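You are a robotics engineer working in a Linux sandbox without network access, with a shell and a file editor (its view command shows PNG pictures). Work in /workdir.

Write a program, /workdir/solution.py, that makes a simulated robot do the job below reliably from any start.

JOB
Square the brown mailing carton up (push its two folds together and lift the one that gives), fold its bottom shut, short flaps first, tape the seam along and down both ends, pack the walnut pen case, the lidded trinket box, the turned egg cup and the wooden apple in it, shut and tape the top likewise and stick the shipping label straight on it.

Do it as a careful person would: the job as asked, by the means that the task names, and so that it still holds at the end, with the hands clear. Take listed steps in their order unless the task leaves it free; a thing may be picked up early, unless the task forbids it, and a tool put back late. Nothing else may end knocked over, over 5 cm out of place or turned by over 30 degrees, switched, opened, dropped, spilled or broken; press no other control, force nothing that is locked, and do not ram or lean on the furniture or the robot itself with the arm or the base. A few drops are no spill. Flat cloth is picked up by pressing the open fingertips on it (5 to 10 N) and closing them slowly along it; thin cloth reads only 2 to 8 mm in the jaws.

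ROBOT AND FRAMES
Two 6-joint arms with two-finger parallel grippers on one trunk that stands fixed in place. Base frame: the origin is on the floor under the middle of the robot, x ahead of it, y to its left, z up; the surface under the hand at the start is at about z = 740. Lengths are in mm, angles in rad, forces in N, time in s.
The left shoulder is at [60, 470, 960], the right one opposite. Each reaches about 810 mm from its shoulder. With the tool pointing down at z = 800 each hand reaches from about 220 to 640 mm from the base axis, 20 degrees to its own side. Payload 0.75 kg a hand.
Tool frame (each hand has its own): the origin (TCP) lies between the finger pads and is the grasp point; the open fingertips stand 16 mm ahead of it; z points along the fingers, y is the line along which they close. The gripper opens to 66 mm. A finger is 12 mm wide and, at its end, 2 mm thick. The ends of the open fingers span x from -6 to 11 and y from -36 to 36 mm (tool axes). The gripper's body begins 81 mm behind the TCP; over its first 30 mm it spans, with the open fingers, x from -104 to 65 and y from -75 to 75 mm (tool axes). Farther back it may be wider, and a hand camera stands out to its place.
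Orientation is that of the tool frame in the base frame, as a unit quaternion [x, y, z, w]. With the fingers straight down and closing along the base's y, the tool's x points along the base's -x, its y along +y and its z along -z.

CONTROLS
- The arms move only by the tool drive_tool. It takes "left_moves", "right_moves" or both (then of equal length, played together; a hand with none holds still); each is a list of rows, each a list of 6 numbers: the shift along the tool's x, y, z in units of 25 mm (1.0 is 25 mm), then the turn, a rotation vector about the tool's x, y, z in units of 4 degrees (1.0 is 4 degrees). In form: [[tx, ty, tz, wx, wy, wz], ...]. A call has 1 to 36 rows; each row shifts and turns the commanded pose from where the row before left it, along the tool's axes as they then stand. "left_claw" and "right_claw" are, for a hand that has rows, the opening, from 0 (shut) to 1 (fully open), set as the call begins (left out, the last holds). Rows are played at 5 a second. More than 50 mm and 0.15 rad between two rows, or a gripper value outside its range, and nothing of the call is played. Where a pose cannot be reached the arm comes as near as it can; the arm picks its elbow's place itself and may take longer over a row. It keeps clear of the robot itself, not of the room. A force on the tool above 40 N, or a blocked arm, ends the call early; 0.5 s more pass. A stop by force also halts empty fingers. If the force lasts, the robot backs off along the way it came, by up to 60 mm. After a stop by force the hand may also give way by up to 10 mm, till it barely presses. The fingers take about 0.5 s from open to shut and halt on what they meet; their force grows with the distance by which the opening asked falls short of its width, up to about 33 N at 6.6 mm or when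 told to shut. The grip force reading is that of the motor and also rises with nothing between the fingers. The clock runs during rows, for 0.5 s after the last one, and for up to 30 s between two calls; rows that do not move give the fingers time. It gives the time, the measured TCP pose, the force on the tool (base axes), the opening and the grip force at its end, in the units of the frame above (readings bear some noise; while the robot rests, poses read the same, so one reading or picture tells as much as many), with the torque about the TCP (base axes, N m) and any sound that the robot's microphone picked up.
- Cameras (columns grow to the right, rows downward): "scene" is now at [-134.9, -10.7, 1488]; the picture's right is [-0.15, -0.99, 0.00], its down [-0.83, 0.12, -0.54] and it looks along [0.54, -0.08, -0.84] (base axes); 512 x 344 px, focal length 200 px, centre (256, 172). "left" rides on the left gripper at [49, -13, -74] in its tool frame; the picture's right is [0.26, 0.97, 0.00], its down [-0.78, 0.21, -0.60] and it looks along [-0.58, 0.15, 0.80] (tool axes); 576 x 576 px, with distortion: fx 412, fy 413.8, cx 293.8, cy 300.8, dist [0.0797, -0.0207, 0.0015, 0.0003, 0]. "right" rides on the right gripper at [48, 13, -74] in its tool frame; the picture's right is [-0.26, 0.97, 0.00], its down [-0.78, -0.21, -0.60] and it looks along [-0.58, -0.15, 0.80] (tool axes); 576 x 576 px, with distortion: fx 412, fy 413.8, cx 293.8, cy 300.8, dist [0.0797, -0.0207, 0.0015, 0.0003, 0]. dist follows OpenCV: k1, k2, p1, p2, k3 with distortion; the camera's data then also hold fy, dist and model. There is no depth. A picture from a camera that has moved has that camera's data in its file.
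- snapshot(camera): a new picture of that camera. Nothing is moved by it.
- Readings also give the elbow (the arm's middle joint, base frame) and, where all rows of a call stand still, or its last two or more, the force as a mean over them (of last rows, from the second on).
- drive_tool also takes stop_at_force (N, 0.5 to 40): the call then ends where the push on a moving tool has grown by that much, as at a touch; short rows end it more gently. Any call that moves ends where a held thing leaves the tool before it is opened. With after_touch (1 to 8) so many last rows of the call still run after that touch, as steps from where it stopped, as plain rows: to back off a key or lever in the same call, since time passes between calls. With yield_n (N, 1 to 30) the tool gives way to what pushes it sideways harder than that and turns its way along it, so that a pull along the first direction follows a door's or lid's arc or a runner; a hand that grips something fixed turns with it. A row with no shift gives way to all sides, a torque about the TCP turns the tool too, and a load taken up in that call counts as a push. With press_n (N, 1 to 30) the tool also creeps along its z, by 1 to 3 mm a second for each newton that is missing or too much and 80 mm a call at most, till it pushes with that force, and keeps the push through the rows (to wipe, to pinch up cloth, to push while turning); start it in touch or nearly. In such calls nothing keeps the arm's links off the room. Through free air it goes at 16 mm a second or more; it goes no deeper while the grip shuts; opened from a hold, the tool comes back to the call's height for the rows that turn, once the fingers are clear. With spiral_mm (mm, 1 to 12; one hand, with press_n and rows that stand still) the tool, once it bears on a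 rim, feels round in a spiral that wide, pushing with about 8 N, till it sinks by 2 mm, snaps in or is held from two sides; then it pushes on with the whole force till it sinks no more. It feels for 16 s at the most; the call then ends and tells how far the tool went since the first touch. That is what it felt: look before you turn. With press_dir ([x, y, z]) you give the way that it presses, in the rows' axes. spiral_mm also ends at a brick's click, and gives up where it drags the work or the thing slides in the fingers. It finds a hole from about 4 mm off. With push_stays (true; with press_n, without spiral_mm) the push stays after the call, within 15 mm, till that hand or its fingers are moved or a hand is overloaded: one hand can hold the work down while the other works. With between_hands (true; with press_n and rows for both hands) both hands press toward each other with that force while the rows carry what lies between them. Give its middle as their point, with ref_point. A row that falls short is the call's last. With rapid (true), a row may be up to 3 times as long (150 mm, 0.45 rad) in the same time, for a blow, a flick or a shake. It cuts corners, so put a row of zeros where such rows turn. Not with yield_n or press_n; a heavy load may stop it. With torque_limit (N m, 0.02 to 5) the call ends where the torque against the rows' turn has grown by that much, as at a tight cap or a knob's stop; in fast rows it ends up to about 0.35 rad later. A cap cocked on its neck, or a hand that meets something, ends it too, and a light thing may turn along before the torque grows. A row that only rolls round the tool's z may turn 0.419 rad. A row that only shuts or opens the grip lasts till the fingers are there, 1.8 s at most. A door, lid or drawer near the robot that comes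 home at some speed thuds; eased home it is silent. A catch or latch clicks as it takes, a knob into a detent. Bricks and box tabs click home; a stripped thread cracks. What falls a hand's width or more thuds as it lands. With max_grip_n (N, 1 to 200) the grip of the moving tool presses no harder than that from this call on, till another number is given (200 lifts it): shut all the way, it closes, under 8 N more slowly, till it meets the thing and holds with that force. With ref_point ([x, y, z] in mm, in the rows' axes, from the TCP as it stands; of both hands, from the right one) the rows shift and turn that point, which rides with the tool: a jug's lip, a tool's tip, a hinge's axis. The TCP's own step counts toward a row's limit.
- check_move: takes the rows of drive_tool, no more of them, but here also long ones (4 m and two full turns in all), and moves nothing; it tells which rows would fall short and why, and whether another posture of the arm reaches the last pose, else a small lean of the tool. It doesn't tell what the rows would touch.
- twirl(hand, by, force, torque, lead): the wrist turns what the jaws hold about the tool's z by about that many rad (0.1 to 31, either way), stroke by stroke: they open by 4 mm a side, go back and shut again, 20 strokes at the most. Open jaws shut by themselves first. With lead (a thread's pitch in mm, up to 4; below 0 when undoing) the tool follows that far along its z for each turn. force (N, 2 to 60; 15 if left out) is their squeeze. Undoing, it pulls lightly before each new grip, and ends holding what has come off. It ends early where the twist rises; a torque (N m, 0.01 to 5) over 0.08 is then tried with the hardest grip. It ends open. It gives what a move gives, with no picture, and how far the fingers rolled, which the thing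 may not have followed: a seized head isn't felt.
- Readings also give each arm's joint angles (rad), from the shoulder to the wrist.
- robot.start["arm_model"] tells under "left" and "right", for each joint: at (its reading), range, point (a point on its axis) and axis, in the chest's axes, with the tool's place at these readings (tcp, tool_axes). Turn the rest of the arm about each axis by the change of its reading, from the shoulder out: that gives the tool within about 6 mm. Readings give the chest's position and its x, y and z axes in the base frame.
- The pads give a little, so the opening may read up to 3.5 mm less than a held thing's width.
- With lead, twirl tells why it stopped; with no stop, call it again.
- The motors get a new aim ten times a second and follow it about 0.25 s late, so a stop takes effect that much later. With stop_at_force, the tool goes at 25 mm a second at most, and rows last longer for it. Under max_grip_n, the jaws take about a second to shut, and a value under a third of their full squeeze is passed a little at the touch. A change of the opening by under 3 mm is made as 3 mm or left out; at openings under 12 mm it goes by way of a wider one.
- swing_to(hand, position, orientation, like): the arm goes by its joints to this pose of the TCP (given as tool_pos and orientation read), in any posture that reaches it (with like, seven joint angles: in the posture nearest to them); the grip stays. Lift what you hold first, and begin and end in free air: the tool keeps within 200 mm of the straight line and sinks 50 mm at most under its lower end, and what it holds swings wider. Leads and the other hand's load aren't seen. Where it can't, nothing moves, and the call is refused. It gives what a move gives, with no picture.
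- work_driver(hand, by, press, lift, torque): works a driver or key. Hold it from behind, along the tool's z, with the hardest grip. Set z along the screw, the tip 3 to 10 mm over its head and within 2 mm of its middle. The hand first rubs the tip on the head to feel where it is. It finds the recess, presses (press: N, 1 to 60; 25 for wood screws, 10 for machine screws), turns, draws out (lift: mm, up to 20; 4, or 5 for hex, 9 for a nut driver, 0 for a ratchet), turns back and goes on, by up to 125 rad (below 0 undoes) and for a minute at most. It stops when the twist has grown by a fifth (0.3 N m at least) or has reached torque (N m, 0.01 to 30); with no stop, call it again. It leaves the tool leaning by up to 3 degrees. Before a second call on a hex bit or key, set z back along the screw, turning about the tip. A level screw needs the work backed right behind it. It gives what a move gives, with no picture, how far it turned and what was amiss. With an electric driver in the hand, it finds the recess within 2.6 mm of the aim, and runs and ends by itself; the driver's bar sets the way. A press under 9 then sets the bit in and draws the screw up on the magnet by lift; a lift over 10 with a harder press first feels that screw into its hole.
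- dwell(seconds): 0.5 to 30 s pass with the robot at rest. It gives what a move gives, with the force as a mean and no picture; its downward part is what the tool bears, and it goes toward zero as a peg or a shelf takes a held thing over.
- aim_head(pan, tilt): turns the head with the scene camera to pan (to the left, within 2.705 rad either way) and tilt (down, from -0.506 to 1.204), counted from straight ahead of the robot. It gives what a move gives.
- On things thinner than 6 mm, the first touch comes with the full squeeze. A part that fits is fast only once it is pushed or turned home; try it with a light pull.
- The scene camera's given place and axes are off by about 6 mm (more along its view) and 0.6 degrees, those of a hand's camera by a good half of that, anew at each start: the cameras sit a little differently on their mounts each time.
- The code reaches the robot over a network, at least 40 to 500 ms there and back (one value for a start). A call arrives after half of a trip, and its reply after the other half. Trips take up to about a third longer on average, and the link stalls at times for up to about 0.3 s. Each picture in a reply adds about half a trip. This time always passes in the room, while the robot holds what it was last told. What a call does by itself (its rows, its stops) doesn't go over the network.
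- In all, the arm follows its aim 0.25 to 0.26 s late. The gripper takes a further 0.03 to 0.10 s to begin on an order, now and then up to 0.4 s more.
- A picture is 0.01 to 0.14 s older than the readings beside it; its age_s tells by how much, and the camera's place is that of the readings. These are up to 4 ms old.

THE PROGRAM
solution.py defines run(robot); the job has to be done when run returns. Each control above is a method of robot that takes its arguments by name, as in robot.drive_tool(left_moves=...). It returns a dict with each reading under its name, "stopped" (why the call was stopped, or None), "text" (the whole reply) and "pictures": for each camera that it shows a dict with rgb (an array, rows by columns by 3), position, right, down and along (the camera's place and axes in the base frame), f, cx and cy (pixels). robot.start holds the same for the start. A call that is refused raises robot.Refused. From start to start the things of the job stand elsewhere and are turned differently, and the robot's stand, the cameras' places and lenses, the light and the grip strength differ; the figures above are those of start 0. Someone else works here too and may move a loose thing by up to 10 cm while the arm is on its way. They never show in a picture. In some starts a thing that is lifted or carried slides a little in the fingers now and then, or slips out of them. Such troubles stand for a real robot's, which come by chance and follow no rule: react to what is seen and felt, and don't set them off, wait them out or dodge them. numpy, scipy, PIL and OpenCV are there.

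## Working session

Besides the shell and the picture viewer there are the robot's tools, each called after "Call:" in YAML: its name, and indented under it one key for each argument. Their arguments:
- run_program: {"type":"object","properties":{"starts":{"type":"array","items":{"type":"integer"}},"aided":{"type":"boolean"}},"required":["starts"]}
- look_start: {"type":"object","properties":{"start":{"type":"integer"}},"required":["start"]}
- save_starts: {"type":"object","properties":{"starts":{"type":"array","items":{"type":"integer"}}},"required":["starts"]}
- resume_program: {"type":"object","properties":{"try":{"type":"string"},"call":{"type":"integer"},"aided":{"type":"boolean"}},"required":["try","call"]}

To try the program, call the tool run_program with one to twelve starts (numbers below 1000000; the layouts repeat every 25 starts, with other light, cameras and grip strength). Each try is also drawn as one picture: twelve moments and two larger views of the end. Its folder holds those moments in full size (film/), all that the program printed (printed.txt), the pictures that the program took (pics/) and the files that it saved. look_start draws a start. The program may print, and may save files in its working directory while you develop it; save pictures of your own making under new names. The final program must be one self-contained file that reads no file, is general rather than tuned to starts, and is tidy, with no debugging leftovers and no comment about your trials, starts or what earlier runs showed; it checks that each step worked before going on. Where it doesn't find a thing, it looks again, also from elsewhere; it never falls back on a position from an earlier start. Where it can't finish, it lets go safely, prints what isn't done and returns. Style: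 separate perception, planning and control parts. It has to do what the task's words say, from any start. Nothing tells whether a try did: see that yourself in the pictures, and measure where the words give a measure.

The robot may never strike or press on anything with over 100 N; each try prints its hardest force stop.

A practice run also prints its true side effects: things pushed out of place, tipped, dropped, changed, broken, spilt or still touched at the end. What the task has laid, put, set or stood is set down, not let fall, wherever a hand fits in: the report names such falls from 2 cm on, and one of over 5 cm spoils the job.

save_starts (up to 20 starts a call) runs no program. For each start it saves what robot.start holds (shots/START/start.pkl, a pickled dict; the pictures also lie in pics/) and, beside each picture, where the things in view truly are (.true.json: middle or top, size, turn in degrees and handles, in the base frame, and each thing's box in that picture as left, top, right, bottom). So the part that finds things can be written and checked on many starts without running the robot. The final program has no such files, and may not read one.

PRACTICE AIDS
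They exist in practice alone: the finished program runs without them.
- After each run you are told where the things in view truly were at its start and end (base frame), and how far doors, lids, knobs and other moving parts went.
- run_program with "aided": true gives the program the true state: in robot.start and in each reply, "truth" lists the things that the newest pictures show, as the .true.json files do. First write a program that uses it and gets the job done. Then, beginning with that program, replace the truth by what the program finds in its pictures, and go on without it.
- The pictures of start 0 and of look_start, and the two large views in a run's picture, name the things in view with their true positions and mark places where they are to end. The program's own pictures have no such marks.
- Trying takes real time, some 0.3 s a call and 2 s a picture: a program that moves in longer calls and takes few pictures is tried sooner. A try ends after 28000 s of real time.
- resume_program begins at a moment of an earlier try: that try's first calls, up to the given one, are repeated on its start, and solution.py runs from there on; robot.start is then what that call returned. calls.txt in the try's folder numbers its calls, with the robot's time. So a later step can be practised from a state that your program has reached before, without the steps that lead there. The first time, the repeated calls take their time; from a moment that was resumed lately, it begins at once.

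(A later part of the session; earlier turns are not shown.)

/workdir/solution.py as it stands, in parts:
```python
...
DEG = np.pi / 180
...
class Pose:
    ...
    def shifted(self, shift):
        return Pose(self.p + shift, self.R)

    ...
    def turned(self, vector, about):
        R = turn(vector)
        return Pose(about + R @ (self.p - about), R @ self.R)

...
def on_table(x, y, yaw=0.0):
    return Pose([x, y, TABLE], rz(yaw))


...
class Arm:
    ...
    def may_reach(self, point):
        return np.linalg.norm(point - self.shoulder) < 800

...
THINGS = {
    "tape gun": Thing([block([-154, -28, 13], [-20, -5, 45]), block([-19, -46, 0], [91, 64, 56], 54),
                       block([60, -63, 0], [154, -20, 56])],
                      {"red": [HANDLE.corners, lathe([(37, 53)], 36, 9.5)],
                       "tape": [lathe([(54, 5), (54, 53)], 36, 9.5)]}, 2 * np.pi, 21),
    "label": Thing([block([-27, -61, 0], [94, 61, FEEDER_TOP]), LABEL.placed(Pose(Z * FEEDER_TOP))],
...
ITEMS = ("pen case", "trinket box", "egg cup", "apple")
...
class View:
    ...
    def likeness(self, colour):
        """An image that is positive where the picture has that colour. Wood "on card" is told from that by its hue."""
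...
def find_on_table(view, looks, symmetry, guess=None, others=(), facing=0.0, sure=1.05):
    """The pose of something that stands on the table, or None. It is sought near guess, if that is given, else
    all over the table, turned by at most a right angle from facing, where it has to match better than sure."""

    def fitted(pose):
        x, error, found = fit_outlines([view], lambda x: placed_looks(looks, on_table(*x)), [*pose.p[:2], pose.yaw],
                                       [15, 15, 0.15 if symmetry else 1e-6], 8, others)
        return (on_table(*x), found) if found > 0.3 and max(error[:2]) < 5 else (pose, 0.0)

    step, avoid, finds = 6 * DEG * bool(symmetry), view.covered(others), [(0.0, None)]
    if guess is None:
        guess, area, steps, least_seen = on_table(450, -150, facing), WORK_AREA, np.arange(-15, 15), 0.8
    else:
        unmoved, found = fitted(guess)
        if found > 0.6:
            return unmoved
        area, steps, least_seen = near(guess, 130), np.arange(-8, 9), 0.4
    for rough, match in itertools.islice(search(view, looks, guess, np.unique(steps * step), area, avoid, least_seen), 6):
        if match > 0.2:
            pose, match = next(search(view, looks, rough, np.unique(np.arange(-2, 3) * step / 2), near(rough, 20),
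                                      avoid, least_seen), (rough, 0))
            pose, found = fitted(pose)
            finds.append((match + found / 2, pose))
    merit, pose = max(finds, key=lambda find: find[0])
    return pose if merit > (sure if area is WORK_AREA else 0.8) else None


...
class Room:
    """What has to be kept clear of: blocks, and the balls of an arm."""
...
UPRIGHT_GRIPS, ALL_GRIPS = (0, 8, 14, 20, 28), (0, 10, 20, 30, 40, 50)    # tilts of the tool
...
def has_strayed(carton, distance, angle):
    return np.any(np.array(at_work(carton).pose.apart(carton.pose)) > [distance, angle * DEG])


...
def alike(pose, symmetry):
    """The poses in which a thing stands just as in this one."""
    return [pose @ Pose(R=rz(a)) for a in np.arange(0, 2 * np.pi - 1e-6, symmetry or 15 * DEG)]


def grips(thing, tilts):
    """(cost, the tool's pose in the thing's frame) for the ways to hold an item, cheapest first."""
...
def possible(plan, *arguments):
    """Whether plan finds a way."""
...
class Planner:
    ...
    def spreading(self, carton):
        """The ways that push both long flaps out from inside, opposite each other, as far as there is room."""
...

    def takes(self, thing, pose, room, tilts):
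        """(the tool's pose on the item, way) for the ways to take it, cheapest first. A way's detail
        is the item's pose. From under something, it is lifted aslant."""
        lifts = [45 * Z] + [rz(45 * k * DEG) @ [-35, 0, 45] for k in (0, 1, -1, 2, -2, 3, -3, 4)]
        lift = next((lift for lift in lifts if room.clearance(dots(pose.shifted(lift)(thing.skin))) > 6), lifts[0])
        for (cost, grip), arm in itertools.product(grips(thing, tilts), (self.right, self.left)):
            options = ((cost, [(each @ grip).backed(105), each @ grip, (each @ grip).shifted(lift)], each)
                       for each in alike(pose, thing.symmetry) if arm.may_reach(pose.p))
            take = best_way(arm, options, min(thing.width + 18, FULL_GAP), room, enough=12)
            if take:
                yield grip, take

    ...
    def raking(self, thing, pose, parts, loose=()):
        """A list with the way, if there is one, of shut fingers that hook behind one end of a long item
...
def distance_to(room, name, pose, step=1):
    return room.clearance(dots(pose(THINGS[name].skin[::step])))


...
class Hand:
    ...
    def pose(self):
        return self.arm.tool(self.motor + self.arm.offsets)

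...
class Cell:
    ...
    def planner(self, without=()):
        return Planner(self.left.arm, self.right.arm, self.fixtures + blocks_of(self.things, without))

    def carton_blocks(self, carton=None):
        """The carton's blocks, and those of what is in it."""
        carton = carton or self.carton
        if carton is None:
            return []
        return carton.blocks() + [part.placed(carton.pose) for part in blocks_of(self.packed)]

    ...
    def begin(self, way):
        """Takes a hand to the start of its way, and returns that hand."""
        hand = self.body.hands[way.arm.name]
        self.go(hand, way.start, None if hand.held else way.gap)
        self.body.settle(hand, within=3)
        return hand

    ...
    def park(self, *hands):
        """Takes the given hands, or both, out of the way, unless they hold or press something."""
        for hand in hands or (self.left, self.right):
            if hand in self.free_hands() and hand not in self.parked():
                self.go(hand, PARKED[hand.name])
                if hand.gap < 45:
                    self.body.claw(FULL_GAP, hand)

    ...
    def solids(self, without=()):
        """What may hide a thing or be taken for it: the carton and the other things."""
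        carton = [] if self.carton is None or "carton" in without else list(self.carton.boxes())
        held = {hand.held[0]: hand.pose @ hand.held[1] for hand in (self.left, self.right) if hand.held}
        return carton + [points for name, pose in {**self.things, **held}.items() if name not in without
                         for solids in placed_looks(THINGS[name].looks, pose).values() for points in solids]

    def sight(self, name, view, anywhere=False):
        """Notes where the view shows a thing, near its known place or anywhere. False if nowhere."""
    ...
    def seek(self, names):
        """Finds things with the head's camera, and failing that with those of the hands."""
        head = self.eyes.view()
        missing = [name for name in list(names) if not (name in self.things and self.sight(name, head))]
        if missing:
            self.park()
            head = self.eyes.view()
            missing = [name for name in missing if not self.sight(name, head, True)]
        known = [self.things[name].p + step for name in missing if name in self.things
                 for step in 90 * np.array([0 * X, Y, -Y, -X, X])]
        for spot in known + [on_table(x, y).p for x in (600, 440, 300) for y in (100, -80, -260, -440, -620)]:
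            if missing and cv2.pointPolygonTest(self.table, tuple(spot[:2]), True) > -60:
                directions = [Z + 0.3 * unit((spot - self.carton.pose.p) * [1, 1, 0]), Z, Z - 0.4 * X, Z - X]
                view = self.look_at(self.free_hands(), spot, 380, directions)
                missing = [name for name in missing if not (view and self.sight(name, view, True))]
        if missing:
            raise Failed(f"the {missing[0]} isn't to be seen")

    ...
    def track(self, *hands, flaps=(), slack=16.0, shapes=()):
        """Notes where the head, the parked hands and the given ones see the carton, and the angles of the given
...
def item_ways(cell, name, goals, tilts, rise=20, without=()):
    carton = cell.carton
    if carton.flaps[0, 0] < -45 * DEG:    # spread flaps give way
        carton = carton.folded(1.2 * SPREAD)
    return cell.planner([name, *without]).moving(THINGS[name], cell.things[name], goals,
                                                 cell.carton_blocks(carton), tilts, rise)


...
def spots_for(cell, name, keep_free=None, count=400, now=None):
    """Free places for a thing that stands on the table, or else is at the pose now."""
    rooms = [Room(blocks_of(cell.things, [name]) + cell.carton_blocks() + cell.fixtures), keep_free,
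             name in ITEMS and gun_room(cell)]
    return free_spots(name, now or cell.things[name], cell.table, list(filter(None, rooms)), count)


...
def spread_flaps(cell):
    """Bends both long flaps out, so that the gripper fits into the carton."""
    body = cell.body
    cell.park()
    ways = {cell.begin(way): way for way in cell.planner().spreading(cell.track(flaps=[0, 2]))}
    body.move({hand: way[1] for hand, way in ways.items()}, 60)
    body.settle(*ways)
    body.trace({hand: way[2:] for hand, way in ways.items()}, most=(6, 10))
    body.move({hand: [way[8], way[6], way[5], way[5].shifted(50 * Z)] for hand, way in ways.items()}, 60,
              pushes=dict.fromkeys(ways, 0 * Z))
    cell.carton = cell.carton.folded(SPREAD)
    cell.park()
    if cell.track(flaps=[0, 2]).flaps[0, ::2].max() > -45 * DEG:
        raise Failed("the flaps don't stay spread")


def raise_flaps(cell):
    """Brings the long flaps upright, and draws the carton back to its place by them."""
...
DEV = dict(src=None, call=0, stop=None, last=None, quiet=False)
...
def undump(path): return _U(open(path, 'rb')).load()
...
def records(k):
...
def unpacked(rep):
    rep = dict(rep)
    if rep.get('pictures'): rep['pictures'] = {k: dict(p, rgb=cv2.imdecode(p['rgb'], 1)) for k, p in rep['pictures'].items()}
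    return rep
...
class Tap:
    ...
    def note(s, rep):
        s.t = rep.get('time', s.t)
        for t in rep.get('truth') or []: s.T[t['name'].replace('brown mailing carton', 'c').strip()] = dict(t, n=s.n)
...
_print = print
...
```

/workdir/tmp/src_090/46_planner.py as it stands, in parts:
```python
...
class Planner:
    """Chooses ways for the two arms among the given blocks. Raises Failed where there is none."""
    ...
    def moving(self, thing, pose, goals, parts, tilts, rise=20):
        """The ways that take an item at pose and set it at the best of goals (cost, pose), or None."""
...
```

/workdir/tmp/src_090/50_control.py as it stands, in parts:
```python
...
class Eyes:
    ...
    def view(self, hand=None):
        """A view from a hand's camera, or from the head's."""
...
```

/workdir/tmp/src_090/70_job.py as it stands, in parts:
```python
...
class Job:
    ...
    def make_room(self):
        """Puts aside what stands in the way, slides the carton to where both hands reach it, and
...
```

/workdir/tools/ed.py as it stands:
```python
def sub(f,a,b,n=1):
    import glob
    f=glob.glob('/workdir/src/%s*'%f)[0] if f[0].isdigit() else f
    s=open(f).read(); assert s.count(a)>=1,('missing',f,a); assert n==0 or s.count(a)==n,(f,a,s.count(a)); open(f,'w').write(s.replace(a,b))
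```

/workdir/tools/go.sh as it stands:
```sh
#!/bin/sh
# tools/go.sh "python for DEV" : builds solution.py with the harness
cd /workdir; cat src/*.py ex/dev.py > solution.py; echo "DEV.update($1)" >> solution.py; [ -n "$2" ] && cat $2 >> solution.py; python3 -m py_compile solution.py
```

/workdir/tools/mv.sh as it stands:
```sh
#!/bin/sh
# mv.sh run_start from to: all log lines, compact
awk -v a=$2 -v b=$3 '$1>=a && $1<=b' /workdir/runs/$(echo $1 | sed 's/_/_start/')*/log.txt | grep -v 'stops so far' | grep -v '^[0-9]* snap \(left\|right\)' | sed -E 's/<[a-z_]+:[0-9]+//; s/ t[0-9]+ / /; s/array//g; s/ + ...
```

```bash
cd /workdir && grep -a 'STEP\|PRINT T\|SIGHT egg\|STOP' runs/092_start172/log.txt | sed -n 14,34p | cut -c1-150; cat > tmp/a5.py <<'E'
exec(open('solution.py').read())
R=records('92_172'); last=None
for n in sorted(R):
    rep=R[n][2]
    if isinstance(rep,dict):
        for t in rep.get('truth') or []:
            if 'egg' in t['name'] and t['centre']!=last: _print(n,t); last=t['centre']
sc=[n for n in sorted(R) if R[n][0]=='snapshot' and R[n][1]['camera']=='scene']
n=[k for k in sc if k>640][1]
ims=[cv2.resize(unpacked(R[k][2])['pictures']['scene']['rgb'][90:250,200:420,::-1],None,fx=3.2,fy=3.2) for k in (229,n)]
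cv2.imwrite('tmp/m.png',np.hstack(ims))
E
python3 tmp/a5.py | cut -c1-200
```

```text
513 STEP 6 tip the carton over t913
540 STEP 7 stand it upright t966
559 STEP 8 spread the flaps t998
594 STEP 9 pack the pen case t1056
598 SIGHT egg cup None True [ 255.  -586.8] -150 err [-6.9  5.4] 0.0 age 0 0.0s
619 STEP 10 pack the trinket box t1096
624 SIGHT egg cup None False [ 255.  -586.8] -150  0.0s
625 SIGHT egg cup None False [ 255.  -586.8] -150  0.2s
628 SIGHT egg cup right False [ 255.  -586.8] -150  0.1s
630 SIGHT egg cup right False [ 255.  -586.8] -150  0.1s
632 SIGHT egg cup right False [ 255.  -586.8] -150  0.1s
634 SIGHT egg cup right False [ 255.  -586.8] -150  0.1s
636 SIGHT egg cup right False [ 255.  -586.8] -150  0.1s
641 SIGHT egg cup left False [ 255.  -586.8] -150  0.2s
644 SIGHT egg cup right False [ 255.  -586.8] -150  0.2s
646 SIGHT egg cup right False [ 255.  -586.8] -150  0.2s
648 SIGHT egg cup right False [ 255.  -586.8] -150  0.2s
651 SIGHT egg cup right False [ 255.  -586.8] -150  0.1s
655 SIGHT egg cup left False [ 255.  -586.8] -150  0.1s
658 SIGHT egg cup right False [ 255.  -586.8] -150  0.1s
660 SIGHT egg cup right False [ 255.  -586.8] -150  0.2s
0 {'name': 'turned egg cup', 'centre': [313.0, 62.0, 761.0], 'size': [44.0, 44.0, 42.0], 'yaw': 44.0, 'tilt': 0, 'foot_top_z': [740.0, 782.0]}
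160 {'name': 'turned egg cup', 'centre': [313.0, 64.0, 810.0], 'size': [44.0, 44.0, 42.0], 'yaw': 44.0, 'tilt': 0, 'foot_top_z': [788.0, 831.0]}
161 {'name': 'turned egg cup', 'centre': [264.0, -589.0, 821.0], 'size': [44.0, 44.0, 42.0], 'yaw': -106.0, 'tilt': 1, 'foot_top_z': [800.0, 843.0]}
162 {'name': 'turned egg cup', 'centre': [264.0, -589.0, 800.0], 'size': [44.0, 44.0, 42.0], 'yaw': -107.0, 'tilt': 1, 'foot_top_z': [779.0, 822.0]}
163 {'name': 'turned egg cup', 'centre': [262.0, -588.0, 799.0], 'size': [44.0, 44.0, 42.0], 'yaw': -106.0, 'tilt': 1, 'foot_top_z': [778.0, 821.0]}
164 {'name': 'turned egg cup', 'centre': [263.0, -586.0, 799.0], 'size': [44.0, 44.0, 42.0], 'yaw': -106.0, 'tilt': 1, 'foot_top_z': [778.0, 821.0]}
165 {'name': 'turned egg cup', 'centre': [263.0, -587.0, 800.0], 'size': [44.0, 44.0, 42.0], 'yaw': -106.0, 'tilt': 1, 'foot_top_z': [778.0, 821.0]}
166 {'name': 'turned egg cup', 'centre': [263.0, -588.0, 765.0], 'size': [44.0, 44.0, 42.0], 'yaw': -106.0, 'tilt': 1, 'foot_top_z': [744.0, 787.0]}
167 {'name': 'turned egg cup', 'centre': [262.0, -588.0, 761.0], 'size': [44.0, 44.0, 42.0], 'yaw': -105.0, 'tilt': 0, 'foot_top_z': [740.0, 782.0]}
602 {'name': 'turned egg cup', 'centre': [211.0, -565.0, 761.0], 'size': [44.0, 44.0, 42.0], 'yaw': -110.0, 'tilt': 0, 'foot_top_z': [740.0, 782.0]}
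```

View /workdir/tmp/m.png

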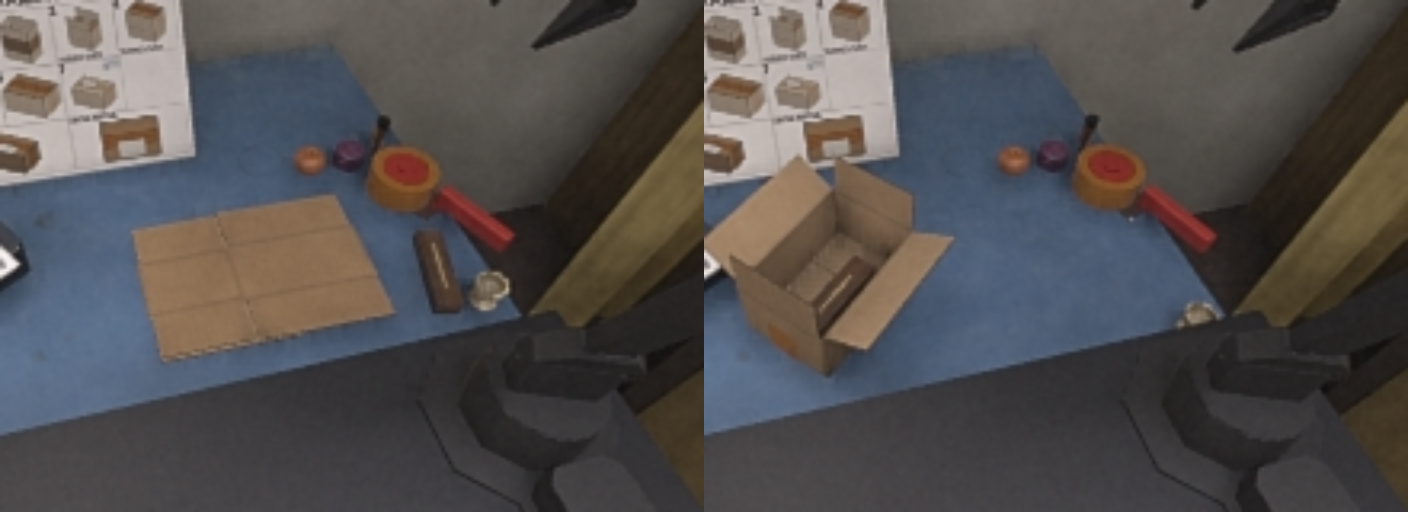

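```bash
cd /workdir && cat > tmp/a6.py <<'E'
src=open('solution.py').read().replace("    merit, pose = max(finds","    DBG and _print([(round(float(m),2),p and p.p[:2].round().tolist()) for m,p in finds[1:]])\n    merit, pose = max(finds"); DBG=1
exec(src); DEV['quiet']=True; TAP=None; log=lambda *a:None
R=records('92_172'); job=undump(glob.glob('runs/092_start172/ck_10*')[0])[1]; cell=job.cell
def view_of(cell,n):
    rep=unpacked(R[n][2]); cam=R[n][1]['camera']
    class Rb:
        def snapshot(s,camera): return rep
    cell.body.robot=Rb()
    k=max(m for m in R if m<n and R[m][0]!='snapshot')
    for h in cell.body.hands.values(): h.note(R[k][2])
    return cell.eyes.view(cell.body.hands.get(cam))
ims=[]
for n in (628,630,632,634,636):
    v=view_of(cell,n); T=THINGS['egg cup']
    _print(n,find_on_table(v,T.looks,0,None,cell.solids(['egg cup'])),find_on_table(v,T.looks,0,cell.things['egg cup'],cell.solids(['egg cup'])))
    l=np.clip(v.likeness('pale')*100+128,0,255).astype(np.uint8)
    ims.append(cv2.resize(np.vstack([v.rgb[:,:,::-1],cv2.cvtColor(l,cv2.COLOR_GRAY2BGR)]),None,fx=.55,fy=.55))
cv2.imwrite('tmp/m.png',np.hstack(ims))
E
grep -n "    def " src/50_control.py | head -8; python3 tmp/a6.py
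```

```text
11:    def __init__(self, name):
25:    def q(self):
29:    def aim(self):
33:    def pose(self):
37:    def carried(self):
40:    def balls(self, carried=()):
43:    def restart(self):
49:    def lag(self):Traceback (most recent call last):
  File "/workdir/tmp/a6.py", line 14, in <module>
    v=view_of(cell,n); T=THINGS['egg cup']
  File "/workdir/tmp/a6.py", line 10, in view_of
    for h in cell.body.hands.values(): h.note(R[k][2])
                                       ^^^^^^
AttributeError: 'Hand' object has no attribute 'note'
```

```bash
cd /workdir && sed -n 1,182p src/50_control.py
```

```text
# ======================================================================================
# Control
# ======================================================================================

MOST_GIVE = 6.6 * DEG    # with a joint much farther from its command, the robot takes the arm for blocked


class Hand:
    """What one arm has been told, and what it has read."""

    def __init__(self, name):
        self.name, self.arm = name, Arm(name)
        self.motor = self.read = self.force = self.gap = None
        self.sent = None             # the commanded pose, as the robot counts it
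        self.goal = None             # the joint angles wanted, as motor readings
        self.sense = np.zeros(6)     # the way each joint moved last
        self.trim = np.zeros(6)      # correction learnt at the present goal
        self.bias = np.zeros(6)      # the part of such corrections that holds everywhere
        self.push = np.zeros(3)      # force that the tool is to exert
        self.point = np.zeros(3)     # where on the tool it does so
        self.load = 0.0              # how much of the tape gun's weight (N) it bears
        self.held = None             # the name of the thing that it holds, and its pose on the tool

    @property
    def q(self):
        return self.goal + self.arm.offsets

    @property
    def aim(self):
        return self.arm.tool(self.q)

    @property
    def pose(self):
        return self.arm.tool(self.motor + self.arm.offsets)

    @property
    def carried(self):
        return THINGS[self.held[0]].blocks_at(self.held[1]) if self.held else []

    def balls(self, carried=()):
        return arm_balls(self.arm, self.motor + self.arm.offsets, hand_balls(self.gap, carried))

    def restart(self):
        """Takes the measured pose for the commanded one, as the robot does after a stop."""
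        self.sent, self.goal = self.read, self.motor.copy()
        self.sense, self.trim, self.push = np.zeros(6), self.bias, np.zeros(3)

    @property
    def lag(self):
        return self.aim(self.point) - self.pose(self.point)

    def retreat(self, by, rise=0):
        """The pose that far back along the fingers and higher by rise, or as nearly so as the arm reaches."""
        poses = (self.aim.backed(back * by).shifted(up * by * Z)
                 for back, up in ((1, rise / by), (1, 0), (0.7, 0), (0.4, 0.4), (0, 0.7), (0.4, 0), (0, 0.3)))
        return next((pose for pose in poses if self.arm.spare(self.arm.joints(pose, self.q)) > 0), self.aim)

    def lean_in(self, sideways, upright, press=None):
        """Adds the push that makes up for the tool's lag, up to the given forces. Along press,
        if that is given, the push is just that."""
        free = np.eye(3) if press is None else np.eye(3) - np.outer(unit(press), unit(press))
        values, ways = np.linalg.eigh(self.arm.stiffness(self.q, self.aim(self.point)))
        stiffness = ways * np.minimum(values, 0.8) @ ways.T
        push = free @ (self.push + 0.8 * stiffness @ free @ self.lag)
        push[:2] *= min(1, sideways / (np.linalg.norm(push[:2]) + 1e-9))
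        push[2] = np.clip(push[2], -upright, upright)
        self.push = push if press is None else push + press

    def row(self, q, push=None):
        """The row that leads to true joint angles q, ahead of friction, push and load."""
        goal = q - self.arm.offsets
        step = goal - self.goal
        self.sense = np.clip(self.sense + step / (0.15 * DEG), -1, 1)
        self.trim = self.bias + (self.trim - self.bias) * np.exp(-np.abs(step) / (6 * DEG))
        self.goal, tool = goal, self.arm.tool(q)
        if push is not None:
            self.push = np.array(push, float)
        torques = self.arm.torques(q, self.push, tool(self.point))
        if self.load:
            torques += self.arm.torques(q, self.load * Z, tool(self.held[1](GUN_CENTRE)))
        ahead, give = self.trim - self.arm.friction_lag(q, self.sense), torques / JOINT_STIFFNESS
        share = np.min((MOST_GIVE - ahead * np.sign(give)) / np.maximum(np.abs(give), 1e-6))
        command = goal + ahead + min(share, 1) * give
        target = self.arm.tool(np.clip(command, *(JOINT_RANGE + [0.01, -0.01]).T))
        distance, angle = self.sent.apart(target)
        target = self.sent.toward(target, min(1, 49 / max(distance, 1e-6), 0.147 / max(angle, 1e-6)))
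        change, self.sent = self.sent.inverse() @ target, target
        return [*map(float, change.p / 25), *map(float, turn_vector(change.R) / (4 * DEG))]


class Body:
    """Moves the arms along true poses. Raises Failed where the robot stops them."""

    def __init__(self, robot):
        self.robot, self.sounds = robot, ""
        self.hands = {name: Hand(name) for name in HANDS}
        self.left, self.right = self.hands["left"], self.hands["right"]
        self.take(robot.start)
        for hand in self.hands.values():
            hand.restart()

    def take(self, reply):
        self.reply = reply
        self.sounds += reply.get("heard") or ""
        for name, hand in self.hands.items():
            hand.read = Pose(reply[f"{name}_tool_pos"],
                             Rotation.from_quat(reply[f"{name}_orientation"]).as_matrix())
            rough = np.delete(np.array(reply[f"{name}_joint angles"], float), 2)
            fine = hand.arm.joints(hand.read, rough)
            agree = fine is not None and np.max(np.abs(fine - rough)) < 0.008
            hand.motor = fine if agree else rough
            hand.force = np.array(reply[f"{name}_force"], float)
            hand.gap = reply[f"{name}_finger_gap"]

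    def follow(self, paths, claws=None, pushes=None, **options):
        """Plays joint paths ({hand: one set of angles a row}) together. pushes gives, for a
        hand, the force to exert at each row."""
        count = max(len(path) for path in paths.values())
        for first in range(0, count, 36):
            call = dict(options)
            for hand, path in paths.items():
                force = (pushes or {}).get(hand, [None])
                call[f"{hand.name}_moves"] = [
                    hand.row(path[min(k, len(path) - 1)], force[min(k, len(force) - 1)])
                    for k in range(first, min(first + 36, count))]
                if claws and hand in claws:
                    call[f"{hand.name}_claw"] = float(np.clip(claws[hand] / FULL_GAP, 0, 1))
            self.take(self.robot.drive_tool(**call))
            if self.reply["stopped"] or "out of reach" in self.reply["text"]:
                for hand in paths:
                    hand.restart()
                raise Failed(f"a move was stopped ({self.reply['stopped'] or 'out of reach'})")

    def travel(self, hand, corners, speed=170.0, gap=None):
        """Goes through sets of joint angles. Rows can't lead through a straight wrist, so that
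        stretch is made by the joints."""
        legs = [[corners[0]]]
        for a, b in zip(corners, corners[1:]):
            if a[4] * b[4] < 0:
                before, after = np.clip((a[4] + np.sign(a[4]) * np.array([-0.2, 0.2])) / (a[4] - b[4]), 0, 1)
                legs[-1].append(a + (b - a) * before)
                legs.append([a + (b - a) * after])
            legs[-1].append(b)
        for leg in legs:
            if leg is not legs[0]:
                self.swing(hand, leg[0])
            self.follow({hand: joint_path(hand.arm, leg, speed)}, None if gap is None else {hand: gap})

    def swing(self, hand, q):
        goal = q - hand.arm.offsets
        target = hand.arm.tool(goal)
        self.take(self.robot.swing_to(
            hand=hand.name, position=target.p.tolist(), like=np.insert(goal, 2, 0.0).tolist(),
            orientation=Rotation.from_matrix(target.R).as_quat().tolist()))
        sense = np.sign(goal - hand.goal)
        hand.restart()
        if self.reply["stopped"] or np.max(np.abs(hand.motor - goal)) > 0.2:
            raise Failed(f"the {hand.name} arm did not swing through")
        hand.sent, hand.goal, hand.sense = target, goal, sense

    def move(self, goals, speed=120.0, pushes=None, rows=1, **options):
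        """Moves hands straight to poses ({hand: pose, or a list of poses}), together."""
        ways = {hand: [hand.aim] + (way if isinstance(way, list) else [way])
                for hand, way in goals.items()}
        paths = straight_paths({hand: (hand.arm, hand.q, way) for hand, way in ways.items()}, speed, rows)
        ramps = {hand: np.linspace(hand.push, force, len(paths[hand]) + 1)[1:]
                 for hand, force in (pushes or {}).items()}
        self.follow(paths, pushes=ramps, **options)

    def press(self, pushes, rows=3):
        """Changes the forces that hands exert ({hand: force}) where they stand."""
        self.move({hand: hand.aim for hand in pushes}, pushes=pushes, rows=rows)

    def bear_down(self, hand, force):
        """Presses down with a hand that nearly touches, till it reads that much more force."""
        free = hand.force[2]
        for _ in range(7):
            missing = force - (hand.force[2] - free)
            if missing < 0.25 * force:
                return
            self.press({hand: hand.push - missing * Z})
        raise Failed("the fingers find nothing to press on")
```

```bash
cd /workdir && sed -i 's/    for h in cell.body.hands.values(): h.note(R\[k\]\[2\])/    cell.body.take(R[k][2])/' tmp/a6.py; python3 tmp/a6.py
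```

```text
[(0.25, [274.0, -746.0]), (0.2, [348.0, -654.0])]
[(1.33, [207.0, -568.0]), (0.33, [265.0, -705.0]), (0.25, [151.0, -457.0]), (0.23, [367.0, -599.0]), (0.24, [377.0, -497.0]), (0.24, [379.0, -473.0])]
628 None <__main__.Pose object at 0x7fa7efab5c10>
[(0.21, [272.0, -694.0]), (0.2, [154.0, -364.0])]
[(1.19, [208.0, -568.0]), (0.38, [263.0, -655.0]), (0.25, [193.0, -643.0]), (0.24, [347.0, -659.0]), (0.23, [363.0, -547.0]), (0.23, [369.0, -495.0])]
630 None <__main__.Pose object at 0x7fa7efab6810>
[(0.27, [278.0, -792.0])]
[(1.19, [207.0, -568.0]), (0.25, [131.0, -549.0]), (0.24, [375.0, -575.0]), (0.23, [361.0, -717.0]), (0.24, [377.0, -547.0]), (0.23, [359.0, -649.0])]
632 None <__main__.Pose object at 0x7fa7efab6d50>
[(0.06, [156.0, -758.0])]
[(0.35, [185.0, -693.0]), (0.23, [281.0, -545.0]), (0.22, [271.0, -629.0]), (0.23, [287.0, -489.0])]
634 None None
[(0.48, [338.0, -735.0]), (0.22, [240.0, -456.0]), (0.15, [438.0, -700.0]), (0.17, [456.0, -522.0]), (0.17, [456.0, -498.0])]
[(1.08, [207.0, -568.0]), (0.34, [339.0, -735.0]), (0.57, [301.0, -698.0]), (0.27, [123.0, -619.0]), (0.25, [221.0, -461.0]), (0.23, [207.0, -459.0])]
636 None <__main__.Pose object at 0x7fa7efab5a30>
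```

View /workdir/tmp/m.png

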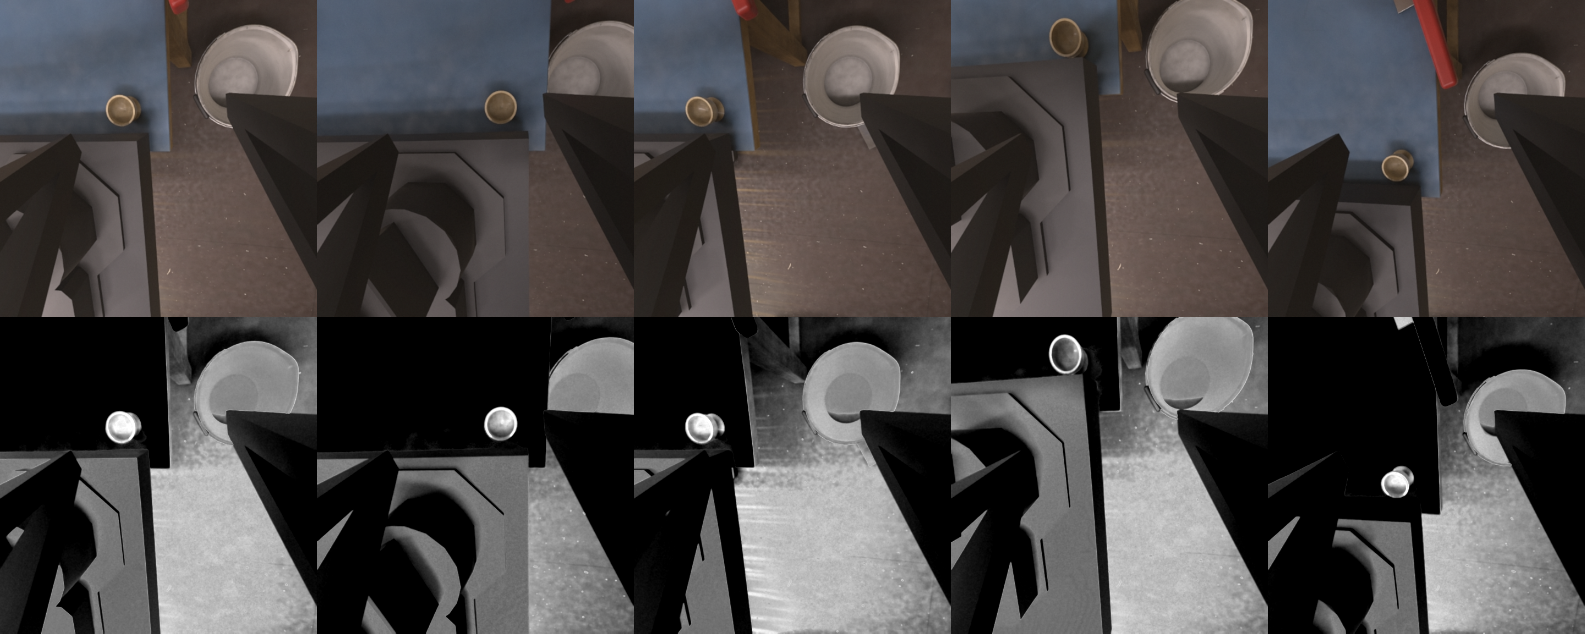

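```bash
cd /workdir && cat > tmp/e.py <<'E'
import sys; sys.path.append('tools')
from ed import sub
sub('60','''        head = self.eyes.view()
        missing = [name for name in list(names) if not (name in self.things and self.sight(name, head))]
        if missing:
            self.park()
            head = self.eyes.view()
            missing = [name for name in missing if not self.sight(name, head, True)]
''','''
        def unseen(names, view, anywhere=True):
            return [name for name in list(names) if not (name in self.things and self.sight(name, view)
                                                         or anywhere and self.sight(name, view, True))]

        missing = unseen(names, self.eyes.view(), anywhere=False)
        if missing:
            self.park()
            missing = unseen(missing, self.eyes.view())
''')
sub('60','''                missing = [name for name in missing if not (view and self.sight(name, view, True))]
''','''                missing = unseen(missing, view) if view else missing
''')
sub('64','''    ways = {cell.begin(way): way for way in cell.planner().spreading(cell.track(flaps=[0, 2]))}
''','''    astray = has_strayed(cell.track(flaps=[0, 2]), 15, 7) or not possible(cell.planner().spreading, cell.carton)
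    if astray and possible(cell.planner().raising, cell.carton):
        raise_flaps(cell)
    ways = {cell.begin(way): way for way in cell.planner().spreading(cell.carton)}
''')
sub('46','''        is the item's pose. From under something, it is lifted aslant."""''','''        is the item's pose as it comes to lie in the fingers, which lean sideways by lean (degrees).
        From under something, it is lifted aslant."""''')
sub('46','def takes(self, thing, pose, room, tilts):','def takes(self, thing, pose, room, tilts, lean=0):')
sub('46','''        for (cost, grip), arm in itertools.product(grips(thing, tilts), (self.right, self.left)):
''','''        poses = [each.turned(angle * DEG * each.R[:, 0], each(thing.hold * Z)).shifted(0.2 * lean * Z)
                 for each in alike(pose, thing.symmetry) for angle in {lean, -lean}]
        for (cost, grip), arm in itertools.product(grips(thing, tilts), (self.right, self.left)):
''')
sub('46','''                       for each in alike(pose, thing.symmetry) if arm.may_reach(pose.p))''','''                       for each in poses if arm.may_reach(pose.p))''')
E
python3 tmp/e.py; tools/go.sh "tries=12"; grep -n "def may_reach" -A4 src/20*; cat > tmp/a7.py <<'E'
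exec(open('solution.py').read()); DEV['quiet']=True; TAP=None; log=lambda *a:None
job=undump(glob.glob('runs/092_start172/ck_10*')[0])[1]; cell=job.cell
for p in ((207,-568),(207,-470),(207,-400),(215,-300),(215,-100),(230,-568),(230,-470),(250,-470)):
    cell.things['egg cup']=on_table(*p); pl=cell.planner(['egg cup'])
    T=[(t.arm.name,round(t.room),round(np.arccos(-t[1].R[2,2])/DEG)) for g,t in pl.takes(THINGS['egg cup'],on_table(*p),Room(pl.blocks+cell.carton_blocks()),ALL_GRIPS)]
    _print(p,T[:5],bool(item_ways(cell,'egg cup',spots_for(cell,'egg cup'),ALL_GRIPS)))
job=undump(glob.glob('runs/092_start167/ck_02*')[0])[1]; cell=job.cell; pl=cell.planner(ITEMS); th=THINGS['pen case']; room=Room(pl.blocks+cell.carton_blocks())
_print(cell.rear)
for yaw in (-90,-60,-30,0,-120,-150):
    _print('yaw',yaw)
    for x in (700,670,640,610,580):
        row=[]
        for y in (0,-60,-120,-180,-240,-300,-360):
            P=on_table(x,y,yaw*DEG)
            if distance_to(room,'pen case',P)<5: row.append('  x '); continue
            l=next((l for l in (0,7,14,20) if any(pl.takes(th,P,room,ALL_GRIPS,l))),None)
            row.append('%3s%s'%('-' if l is None else l,'r' if l!=0 and pl.raking(th,P,cell.carton_blocks()) else ' '))
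        _print('  ',x,*row)
E
time python3 tmp/a7.py
```

```text
78:    def may_reach(self, point):
79-        return np.linalg.norm(point - self.shoulder) < 800
80-
81-    def spare(self, q):
82-        """How far the joints are from their limits and from the stretched arm."""
(207, -568) [('right', 0, 30)] True
(207, -470) [] False
(207, -400) [] False
(215, -300) [('right', 1, 20), ('right', 8, 20), ('right', 8, 30), ('right', 8, 30), ('right', 7, 40)] True
(215, -100) [] False
(230, -568) [('right', 3, 0), ('right', 14, 10), ('right', 9, 20), ('right', 23, 20), ('right', 23, 30)] True
(230, -470) [('right', 2, 10), ('right', 19, 20), ('right', 3, 30), ('right', 14, 30), ('right', 6, 40)] True
(250, -470) [('right', 6, 0), ('right', 21, 10), ('right', 12, 20), ('right', 19, 20), ('right', 20, 30)] True
759.360990130751
yaw -90
   700   x    -    -r   -r  20r  14r  14r
   670   x    -r  20r  14r  14r   7r   7r
   640   x   20r  14r   7r   0    0    0 
   610   x    7    0    0    0    0    0 
   580   x    0    0    0    0    x    x 
yaw -60
   700   x    -    -    -r   -r  14r   7r
   670   x    -    -    -r  14r   7r   0 
   640   x    -    -r  14r   7r   0    0 
   610   x    -r  20r   7r   0    0    x 
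   580  14    x    x    x    x    x    x 
yaw -30
   700   x    x    x    x    x    x    x 
   670   x    -   20r   7r   0    0    0 
   640   x    -r  14r   0    0    0    0 
   610   -    x    x    x    x    x    x 
   580   0    x    x    x    x    x    x 
yaw 0
   700   x    x    x    x    x    x    x 
   670   -    7    0    0    0    0    0 
   640   x    0    0    0    0    0    0 
   610   x    x    x    x    x    x    x 
   580   x    x    x    x    x    x    x 
yaw -120
   700   x   20    0    0    0    0    0 
   670   x    0    0    0    0    0    0 
   640   x    0    0    0    0    0    0 
   610   x    0    0    0    x    x    0 
   580   x    x    x    x    x    x    x 
yaw -150
   700   x    x    x    x    x    x    x 
   670   x    0    0    0    0    0    0 
   640   x    0    0    0    0    0    0 
   610   x    x    x    x    x    x    x 
   580   x    x    x    x    x    x    x 
real	0m8.152s
user	0m8.320s
sys	0m0.036s
```

```bash
cd /workdir && cat > tmp/e.py <<'E'
import sys; sys.path.append('tools')
from ed import sub
sub('46','''    def moving(self, thing, pose, goals, parts, tilts, rise=20):
        """The ways that take an item at pose and set it at the best of goals (cost, pose), or None."""
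''','''    def moving(self, thing, pose, goals, parts, tilts, rise=20, lean=0):
        """The ways that take an item at pose and set it at the best of goals (cost, pose), or None.
        For a long item that lies far off, the fingers may lean sideways."""
''')
sub('46','self.takes(thing, pose, Room(self.blocks + parts), tilts) if goals','self.takes(thing, pose, Room(self.blocks + parts), tilts, lean) if goals')
sub('46','''                    best, top = (take, put), score
        return best
''','''                    best, top = (take, put), score
        if not best and thing.symmetry and tilts == ALL_GRIPS and lean < MOST_LEAN:
            return self.moving(thing, pose, goals, parts, tilts, rise, lean + MOST_LEAN / 2)
        return best
''')
sub('46','''    stuck = stuck + [name for name in ITEMS
                     if not any(bare.takes(THINGS[name], things[name], Room(bare.blocks), ALL_GRIPS))]
''','''    stuck = stuck + [name for name in ITEMS if not any(
        take for lean in {0, MOST_LEAN * bool(THINGS[name].symmetry)}
        for take in bare.takes(THINGS[name], things[name], Room(bare.blocks), ALL_GRIPS, lean))]
''')
sub('44','''    # tilts of the tool
''','''    # tilts of the tool
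MOST_LEAN = 14                                                   # and across the fingers
''')
E
python3 tmp/e.py; cat > tmp/x167.py <<'E'
_mv2=Planner.takes
def takes(p,thing,pose,room,tilts,lean=0):
    return () if thing.symmetry and pose.p[0]>590 and pose.p[1]>-100 and lean<10 else _mv2(p,thing,pose,room,tilts,lean)
Planner.takes=takes
E
export OMP_NUM_THREADS=1; python3 tools/mock.py 17 19 | cut -c1-150; ls runs/092_start167/ck*; grep -an "^13[0-6] " runs/092_start167/log.txt | cut -c1-100 | head -8
```

```text
LAYOUT 17
   workplace as is 0 ['trinket box', 'apple', 'pen case'] 1s
   workplace as is 0 [] 0s
   workplace as is 0 [] 0s
   items []
   HIT arms -1 fold_flaps:2828<stepper:56
  OK calls 625 pics 139 t 1144 cpu 12
LAYOUT 19
   workplace [(414, -200, -82)] ['trinket box', 'egg cup'] 1s
   workplace as is 0 [] 1s
   rake (26, 45, -55)
   rake (26, 45, -55)
   workplace as is 0 [] 1s
   workplace as is 0 [] 1s
   items []
   HIT arms -1 fold_flaps:2828<stepper:56
  OK calls 683 pics 161 t 1276 cpu 21
runs/092_start167/ck_00_0000.pkl
runs/092_start167/ck_01_0042.pkl
runs/092_start167/ck_02_0172.pkl
runs/092_start167/ck_03_0226.pkl
runs/092_start167/ck_04_0245.pkl
runs/092_start167/ck_05_0337.pkl
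runs/092_start167/ck_06_0462.pkl
runs/092_start167/ck_07_0488.pkl
runs/092_start167/ck_08_0508.pkl
runs/092_start167/ck_09_0546.pkl
170:130 snap left 
171:131 snap right 
172:131 TRACK track_lean:2619<make_room:3189 [ 426.9 -201.1  745.9] yaw -87.0 lean 2.0 [0. 0. 0. 0.]
173:132 snap scene 
174:132 SIGHT tape gun None True [ 498.5 -550.6] 11 err [0.8 0.3] 0.7 age 5 0.0s
175:132 SIGHT label None True [616.4 111. ] -17 err [-2.4 -0.6] -0.6 age 0 0.0s
176:132 SIGHT trinket box None True [ 383. -533.] 60 err [ 1.4 -1.5] 0.0 age 0 0.0s
177:132 SIGHT apple None True [ 423.9 -473.6] 15 err [ 3.5 -3.3] 0.0 age 0 0.0s
```

```bash
cd /workdir && cat tmp/x131.py; cat >> tmp/x167.py <<'E'
_sq=Job.square_up
def square_up(job):
    job.make_room(); raise Ended
Job.square_up=square_up
E
tools/go.sh "tries=3,src='92_167',call=172" tmp/x167.py
```

```text
def run(robot):
    global TAP, JOB
    json.dump(dict(src=None, call=0), open('parent.json', 'w'))
    TAP = Tap(robot, None)
    what, JOB, TAP.T, TAP.W, TAP.t = undump('/workdir/runs/085_start131/ck_15_0901.pkl')
    body = JOB.cell.body; body.take(robot.start)
    for h in body.hands.values(): h.restart()
    DEV['tries'] = 1
    try:
        JOB.recover()
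        print(JOB.do(what, dict(JOB.steps())[what]))
    except Ended: pass
```

Call:
resume_program:
  try: "092_start167"
  call: 172
  aided: true

```text
start 167: the program ran to its end; ended at 315 s after 29 calls; force stops 0; side effects: none; picture: runs/095_start167/film.png
truly, at the start (base frame, mm): brown mailing carton middle [425.0, -132.0, 742.0], turned -93.0 degrees; walnut pen case middle [590.0, -140.0, 753.0], turned 91.0 degrees; brown mailing carton inside top [380.0, -129.0, 813.0], turned -93.0 degrees; lidded trinket box middle [409.0, 58.0, 761.0], turned -61.0 degrees; turned egg cup middle [675.0, -163.0, 761.0], turned -79.0 degrees; wooden apple middle [311.0, 50.0, 760.0], turned -69.0 degrees; shipping label middle [618.0, 109.0, 815.0], turned -107.0 degrees; brown mailing carton back wall middle [416.0, -272.0, 751.0], turned to 178.0 degrees (shut 90.0, open 0.0); brown mailing carton back bottom flap middle [330.0, -266.0, 751.0], turned to 0.0 degrees (shut 90.0, open 0.0); brown mailing carton back top flap middle [502.0, -277.0, 751.0], turned to 0.0 degrees (shut 90.0, open 0.0); brown mailing carton front bottom flap middle [339.0, -127.0, 742.0], turned to 0.0 degrees (shut 90.0, open 0.0); brown mailing carton left wall middle [427.0, -97.0, 748.0], turned to 2.0 degrees (shut 90.0, open 0.0); brown mailing carton left bottom flap middle [345.0, -92.0, 748.0], turned to 0.0 degrees (shut 90.0, open 0.0); brown mailing carton front top flap middle [511.0, -137.0, 742.0], turned to 0.0 degrees (shut 90.0, open 0.0); brown mailing carton left top flap middle [509.0, -102.0, 748.0], turned to 0.0 degrees (shut 90.0, open 0.0); red tape gun middle [494.0, -553.0, 769.0], turned 10.0 degrees
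truly, at the end (base frame, mm): brown mailing carton middle [420.0, -133.0, 742.0], turned -87.0 degrees; walnut pen case middle [281.0, -414.0, 753.0], turned 104.0 degrees; brown mailing carton inside top [376.0, -135.0, 813.0], turned -87.0 degrees; lidded trinket box middle [378.0, -533.0, 761.0], turned 164.0 degrees; turned egg cup middle [577.0, -441.0, 761.0], turned 161.0 degrees; wooden apple middle [417.0, -472.0, 760.0], turned -54.0 degrees; shipping label middle [618.0, 109.0, 815.0], turned -107.0 degrees
truly, parts that move: brown mailing carton back wall turns from 90 (shut) to 0 (open) degrees: 178 at the start, 178 to 178 on the way, 178 at the end; brown mailing carton back bottom flap turns from 90 (shut) to 0 (open) degrees: 0 at the start, 0 to 0 on the way, 0 at the end; brown mailing carton back top flap turns from 90 (shut) to 0 (open) degrees: 0 at the start, 0 to 0 on the way, 0 at the end; brown mailing carton front bottom flap turns from 90 (shut) to 0 (open) degrees: 0 at the start, 0 to 0 on the way, -0 at the end; brown mailing carton left wall turns from 90 (shut) to 0 (open) degrees: 2 at the start, 2 to 2 on the way, 2 at the end; brown mailing carton left bottom flap turns from 90 (shut) to 0 (open) degrees: 0 at the start, 0 to 0 on the way, 0 at the end; brown mailing carton front top flap turns from 90 (shut) to 0 (open) degrees: 0 at the start, 0 to 0 on the way, -0 at the end; brown mailing carton left top flap turns from 90 (shut) to 0 (open) degrees: 0 at the start, 0 to 0 on the way, 0 at the end
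ended at call 201
```

```bash
cd /workdir && ls -d runs/09[3-9]*; grep -a "MOVING \[\|claw" runs/095_start167/log.txt | cut -c1-150 | tail -5; cat > tmp/a5.py <<'E'
exec(open('solution.py').read())
R=records('95_167'); last=None
for n in sorted(R):
    rep=R[n][2]
    if isinstance(rep,dict) and n>172:
        for t in rep.get('truth') or []:
            if 'pen' in t['name'] and t['centre']!=last: _print(n,t['centre'],t['tilt'],t['foot_top_z'],rep['right_force']); last=t['centre']
E
python3 tmp/a5.py; for s in 173 162; do grep -a "PRINT T\|STEP [23] \|TRACK open_out" runs/092_start$s/log.txt | cut -c1-170; done; tools/mv.sh 092_166 748 756 | cut -c1-200; grep -a STOP runs/092_start166/log.txt
```

```text
runs/095_start167
178 MOVING [('right', 12, array([612.7, -58.5]), 42), ('right', 19, array([ 280., -410.]), 40)] 0.1s
178 MOVING [('right', 12, array([612.7, -58.5]), 42), ('right', 19, array([ 280., -410.]), 40)] 0.1s
178 MOVING [('right', 12, array([612.7, -58.5]), 42), ('right', 19, array([ 280., -410.]), 40)] 0.1s
188 t297 claw:2123<grip_on:2382 | r [606.3 -60.1 774. ] lag [-0.3 -0.6 -3.9] F [ 6  4 -2] push [0. 0. 0.] gap 39.1
195 t309 claw:2123<let_go:2394 | r [ 286.2 -413.8  769.4] lag [-5.6  1.6 -1.3] F [-2  0  2] push [0. 0. 0.] gap 48.3
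174 STEP 2 square the carton up t297
182 TRACK open_out:2632<square_up:3216 [ 398.9 -180.   745.9] yaw -92.7 lean 2.0 [0. 0. 0. 0.] err [ 0.2 -0.1 -0.4] spread 0.6 yaw 0.4 0.2s
219 PRINT Trouble with the step 'square the carton up': neither fold gives.
269 TRACK open_out:2632<square_up:3216 [ 413.8 -141.3  745.9] yaw -83.8 lean 2.0 [0. 0. 0. 0.] err [ 0.8 -0.3 -0.4] spread 0.6 yaw 0.3 0.2s
309 PRINT Trouble with the step 'square the carton up': neither fold gives.
359 TRACK open_out:2632<square_up:3216 [ 412.7 -178.   745.9] yaw -83.9 lean 2.0 [0. 0. 0. 0.] err [ 0.7 -0.4 -0.4] spread 0.6 yaw 0.2 0.2s
396 PRINT Trouble with the step 'square the carton up': neither fold gives.
418 TRACK open_out:2632<square_up:3216 [ 411.6 -173.5  745.9] yaw -84.4 lean 2.0 [0. 0. 0. 0.] err [ 0.7  0.1 -0.4] spread 0.6 yaw -0.3 0.2s
456 PRINT Trouble with the step 'square the carton up': neither fold gives.
517 TRACK open_out:2632<square_up:3216 [ 390.4 -179.   745.9] yaw -88.7 lean 2.0 [0. 0. 0. 0.] err [ 0.1 -0.2 -0.4] spread 0.6 yaw 0.4 0.2s
561 STEP 3 stand it bottom up t904
77 PRINT Trouble with the step 'make room': the egg cup has been moved.
287 STEP 2 square the carton up t471
295 TRACK open_out:2632<square_up:3216 [ 426.8 -168.6  745.9] yaw -86.6 lean 2.0 [0. 0. 0. 0.] err [ 0.7  1.1 -0.4] spread 1.2 yaw 0.0 0.2s
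335 PRINT Trouble with the step 'square the carton up': neither fold gives.
355 TRACK open_out:2632<square_up:3216 [ 425.7 -164.5  745.9] yaw -86.9 lean 2.0 [0. 0. 0. 0.] err [ 0.2  1.3 -0.4] spread 0.7 yaw 0.7 0.2s
399 STEP 3 stand it bottom up t684
748 trace:2071| l [318 7 875] lag [-0 -0 0] F [-2 11 3] push [-0 -3 0] gap 2
749 trace:2071| l [316 6 871] lag [-0 -0 0] F [-1 12 4] push [-0 -4 1] gap 2
750 trace:2071| l [316 5 871] lag [-0 -0 0] F [-1 11 4] push [-0 -4 1] gap 2
751 fold_flaps:2812| r [371 -90 952] lag [0 -2 -0] F [0 0 -2] gap 65
752 snap scene btf=-17 bw=91 fbf=90 ftf=61 lbf=90 ltf=88 lw=89 rbf=90 rtf=87 rw=89
752 TRACK fold_flaps:2818 [361 -80 792] yaw -48 lean 90 [-16 88 62 88] err [-1 2 0] spread 1 yaw -0 0s
752 WAY fold the long flap room 47 cost 0 right
753 STOP stopped in row 30 (right hand): the force on the tool passed its limit at 41 N (the readings are from after the stop) (hand on the other arm); the commanded pose is now the measured
753 begin:2179| r [257 -126 933] lag [0 0 0] F [2 3 -1] gap 23
753 PRINT Trouble with the step 'fold the top shut': a move was stopped (stopped in row 30 (right hand): the force on the tool passed its limit at 41 N (the readings are from after the stop)
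753 at attempt:3258 > <lambda>:3170 > fold_flaps:2819 > begin:2179 > go:2174 > travel:2020 > follow:2005
753 PRINT failed at call 753
754 release:2473| r [254 -125 937] lag [3 -0 -3] F [1 0 -2] gap 20
755 claw:2102| r [255 -125 939] lag [2 -0 -5] F [1 -1 0] gap 28
756 release:2484| r [224 -149 1014] lag [3 -1 -9] F [1 0 -3] gap 28
753 STOP stopped in row 30 (right hand): the force on the tool passed its limit at 41 N (the readings are from after the stop) (hand on the other arm); the commanded pose is now the measured oneTraceback (most recent call last):
  File "/workdir/tmp/a5.py", line 7, in <module>
    if 'pen' in t['name'] and t['centre']!=last: _print(n,t['centre'],t['tilt'],t['foot_top_z'],rep['right_force']); last=t['centre']
                                                                                                ~~~^^^^^^^^^^^^^^^
KeyError: 'right_force'
```

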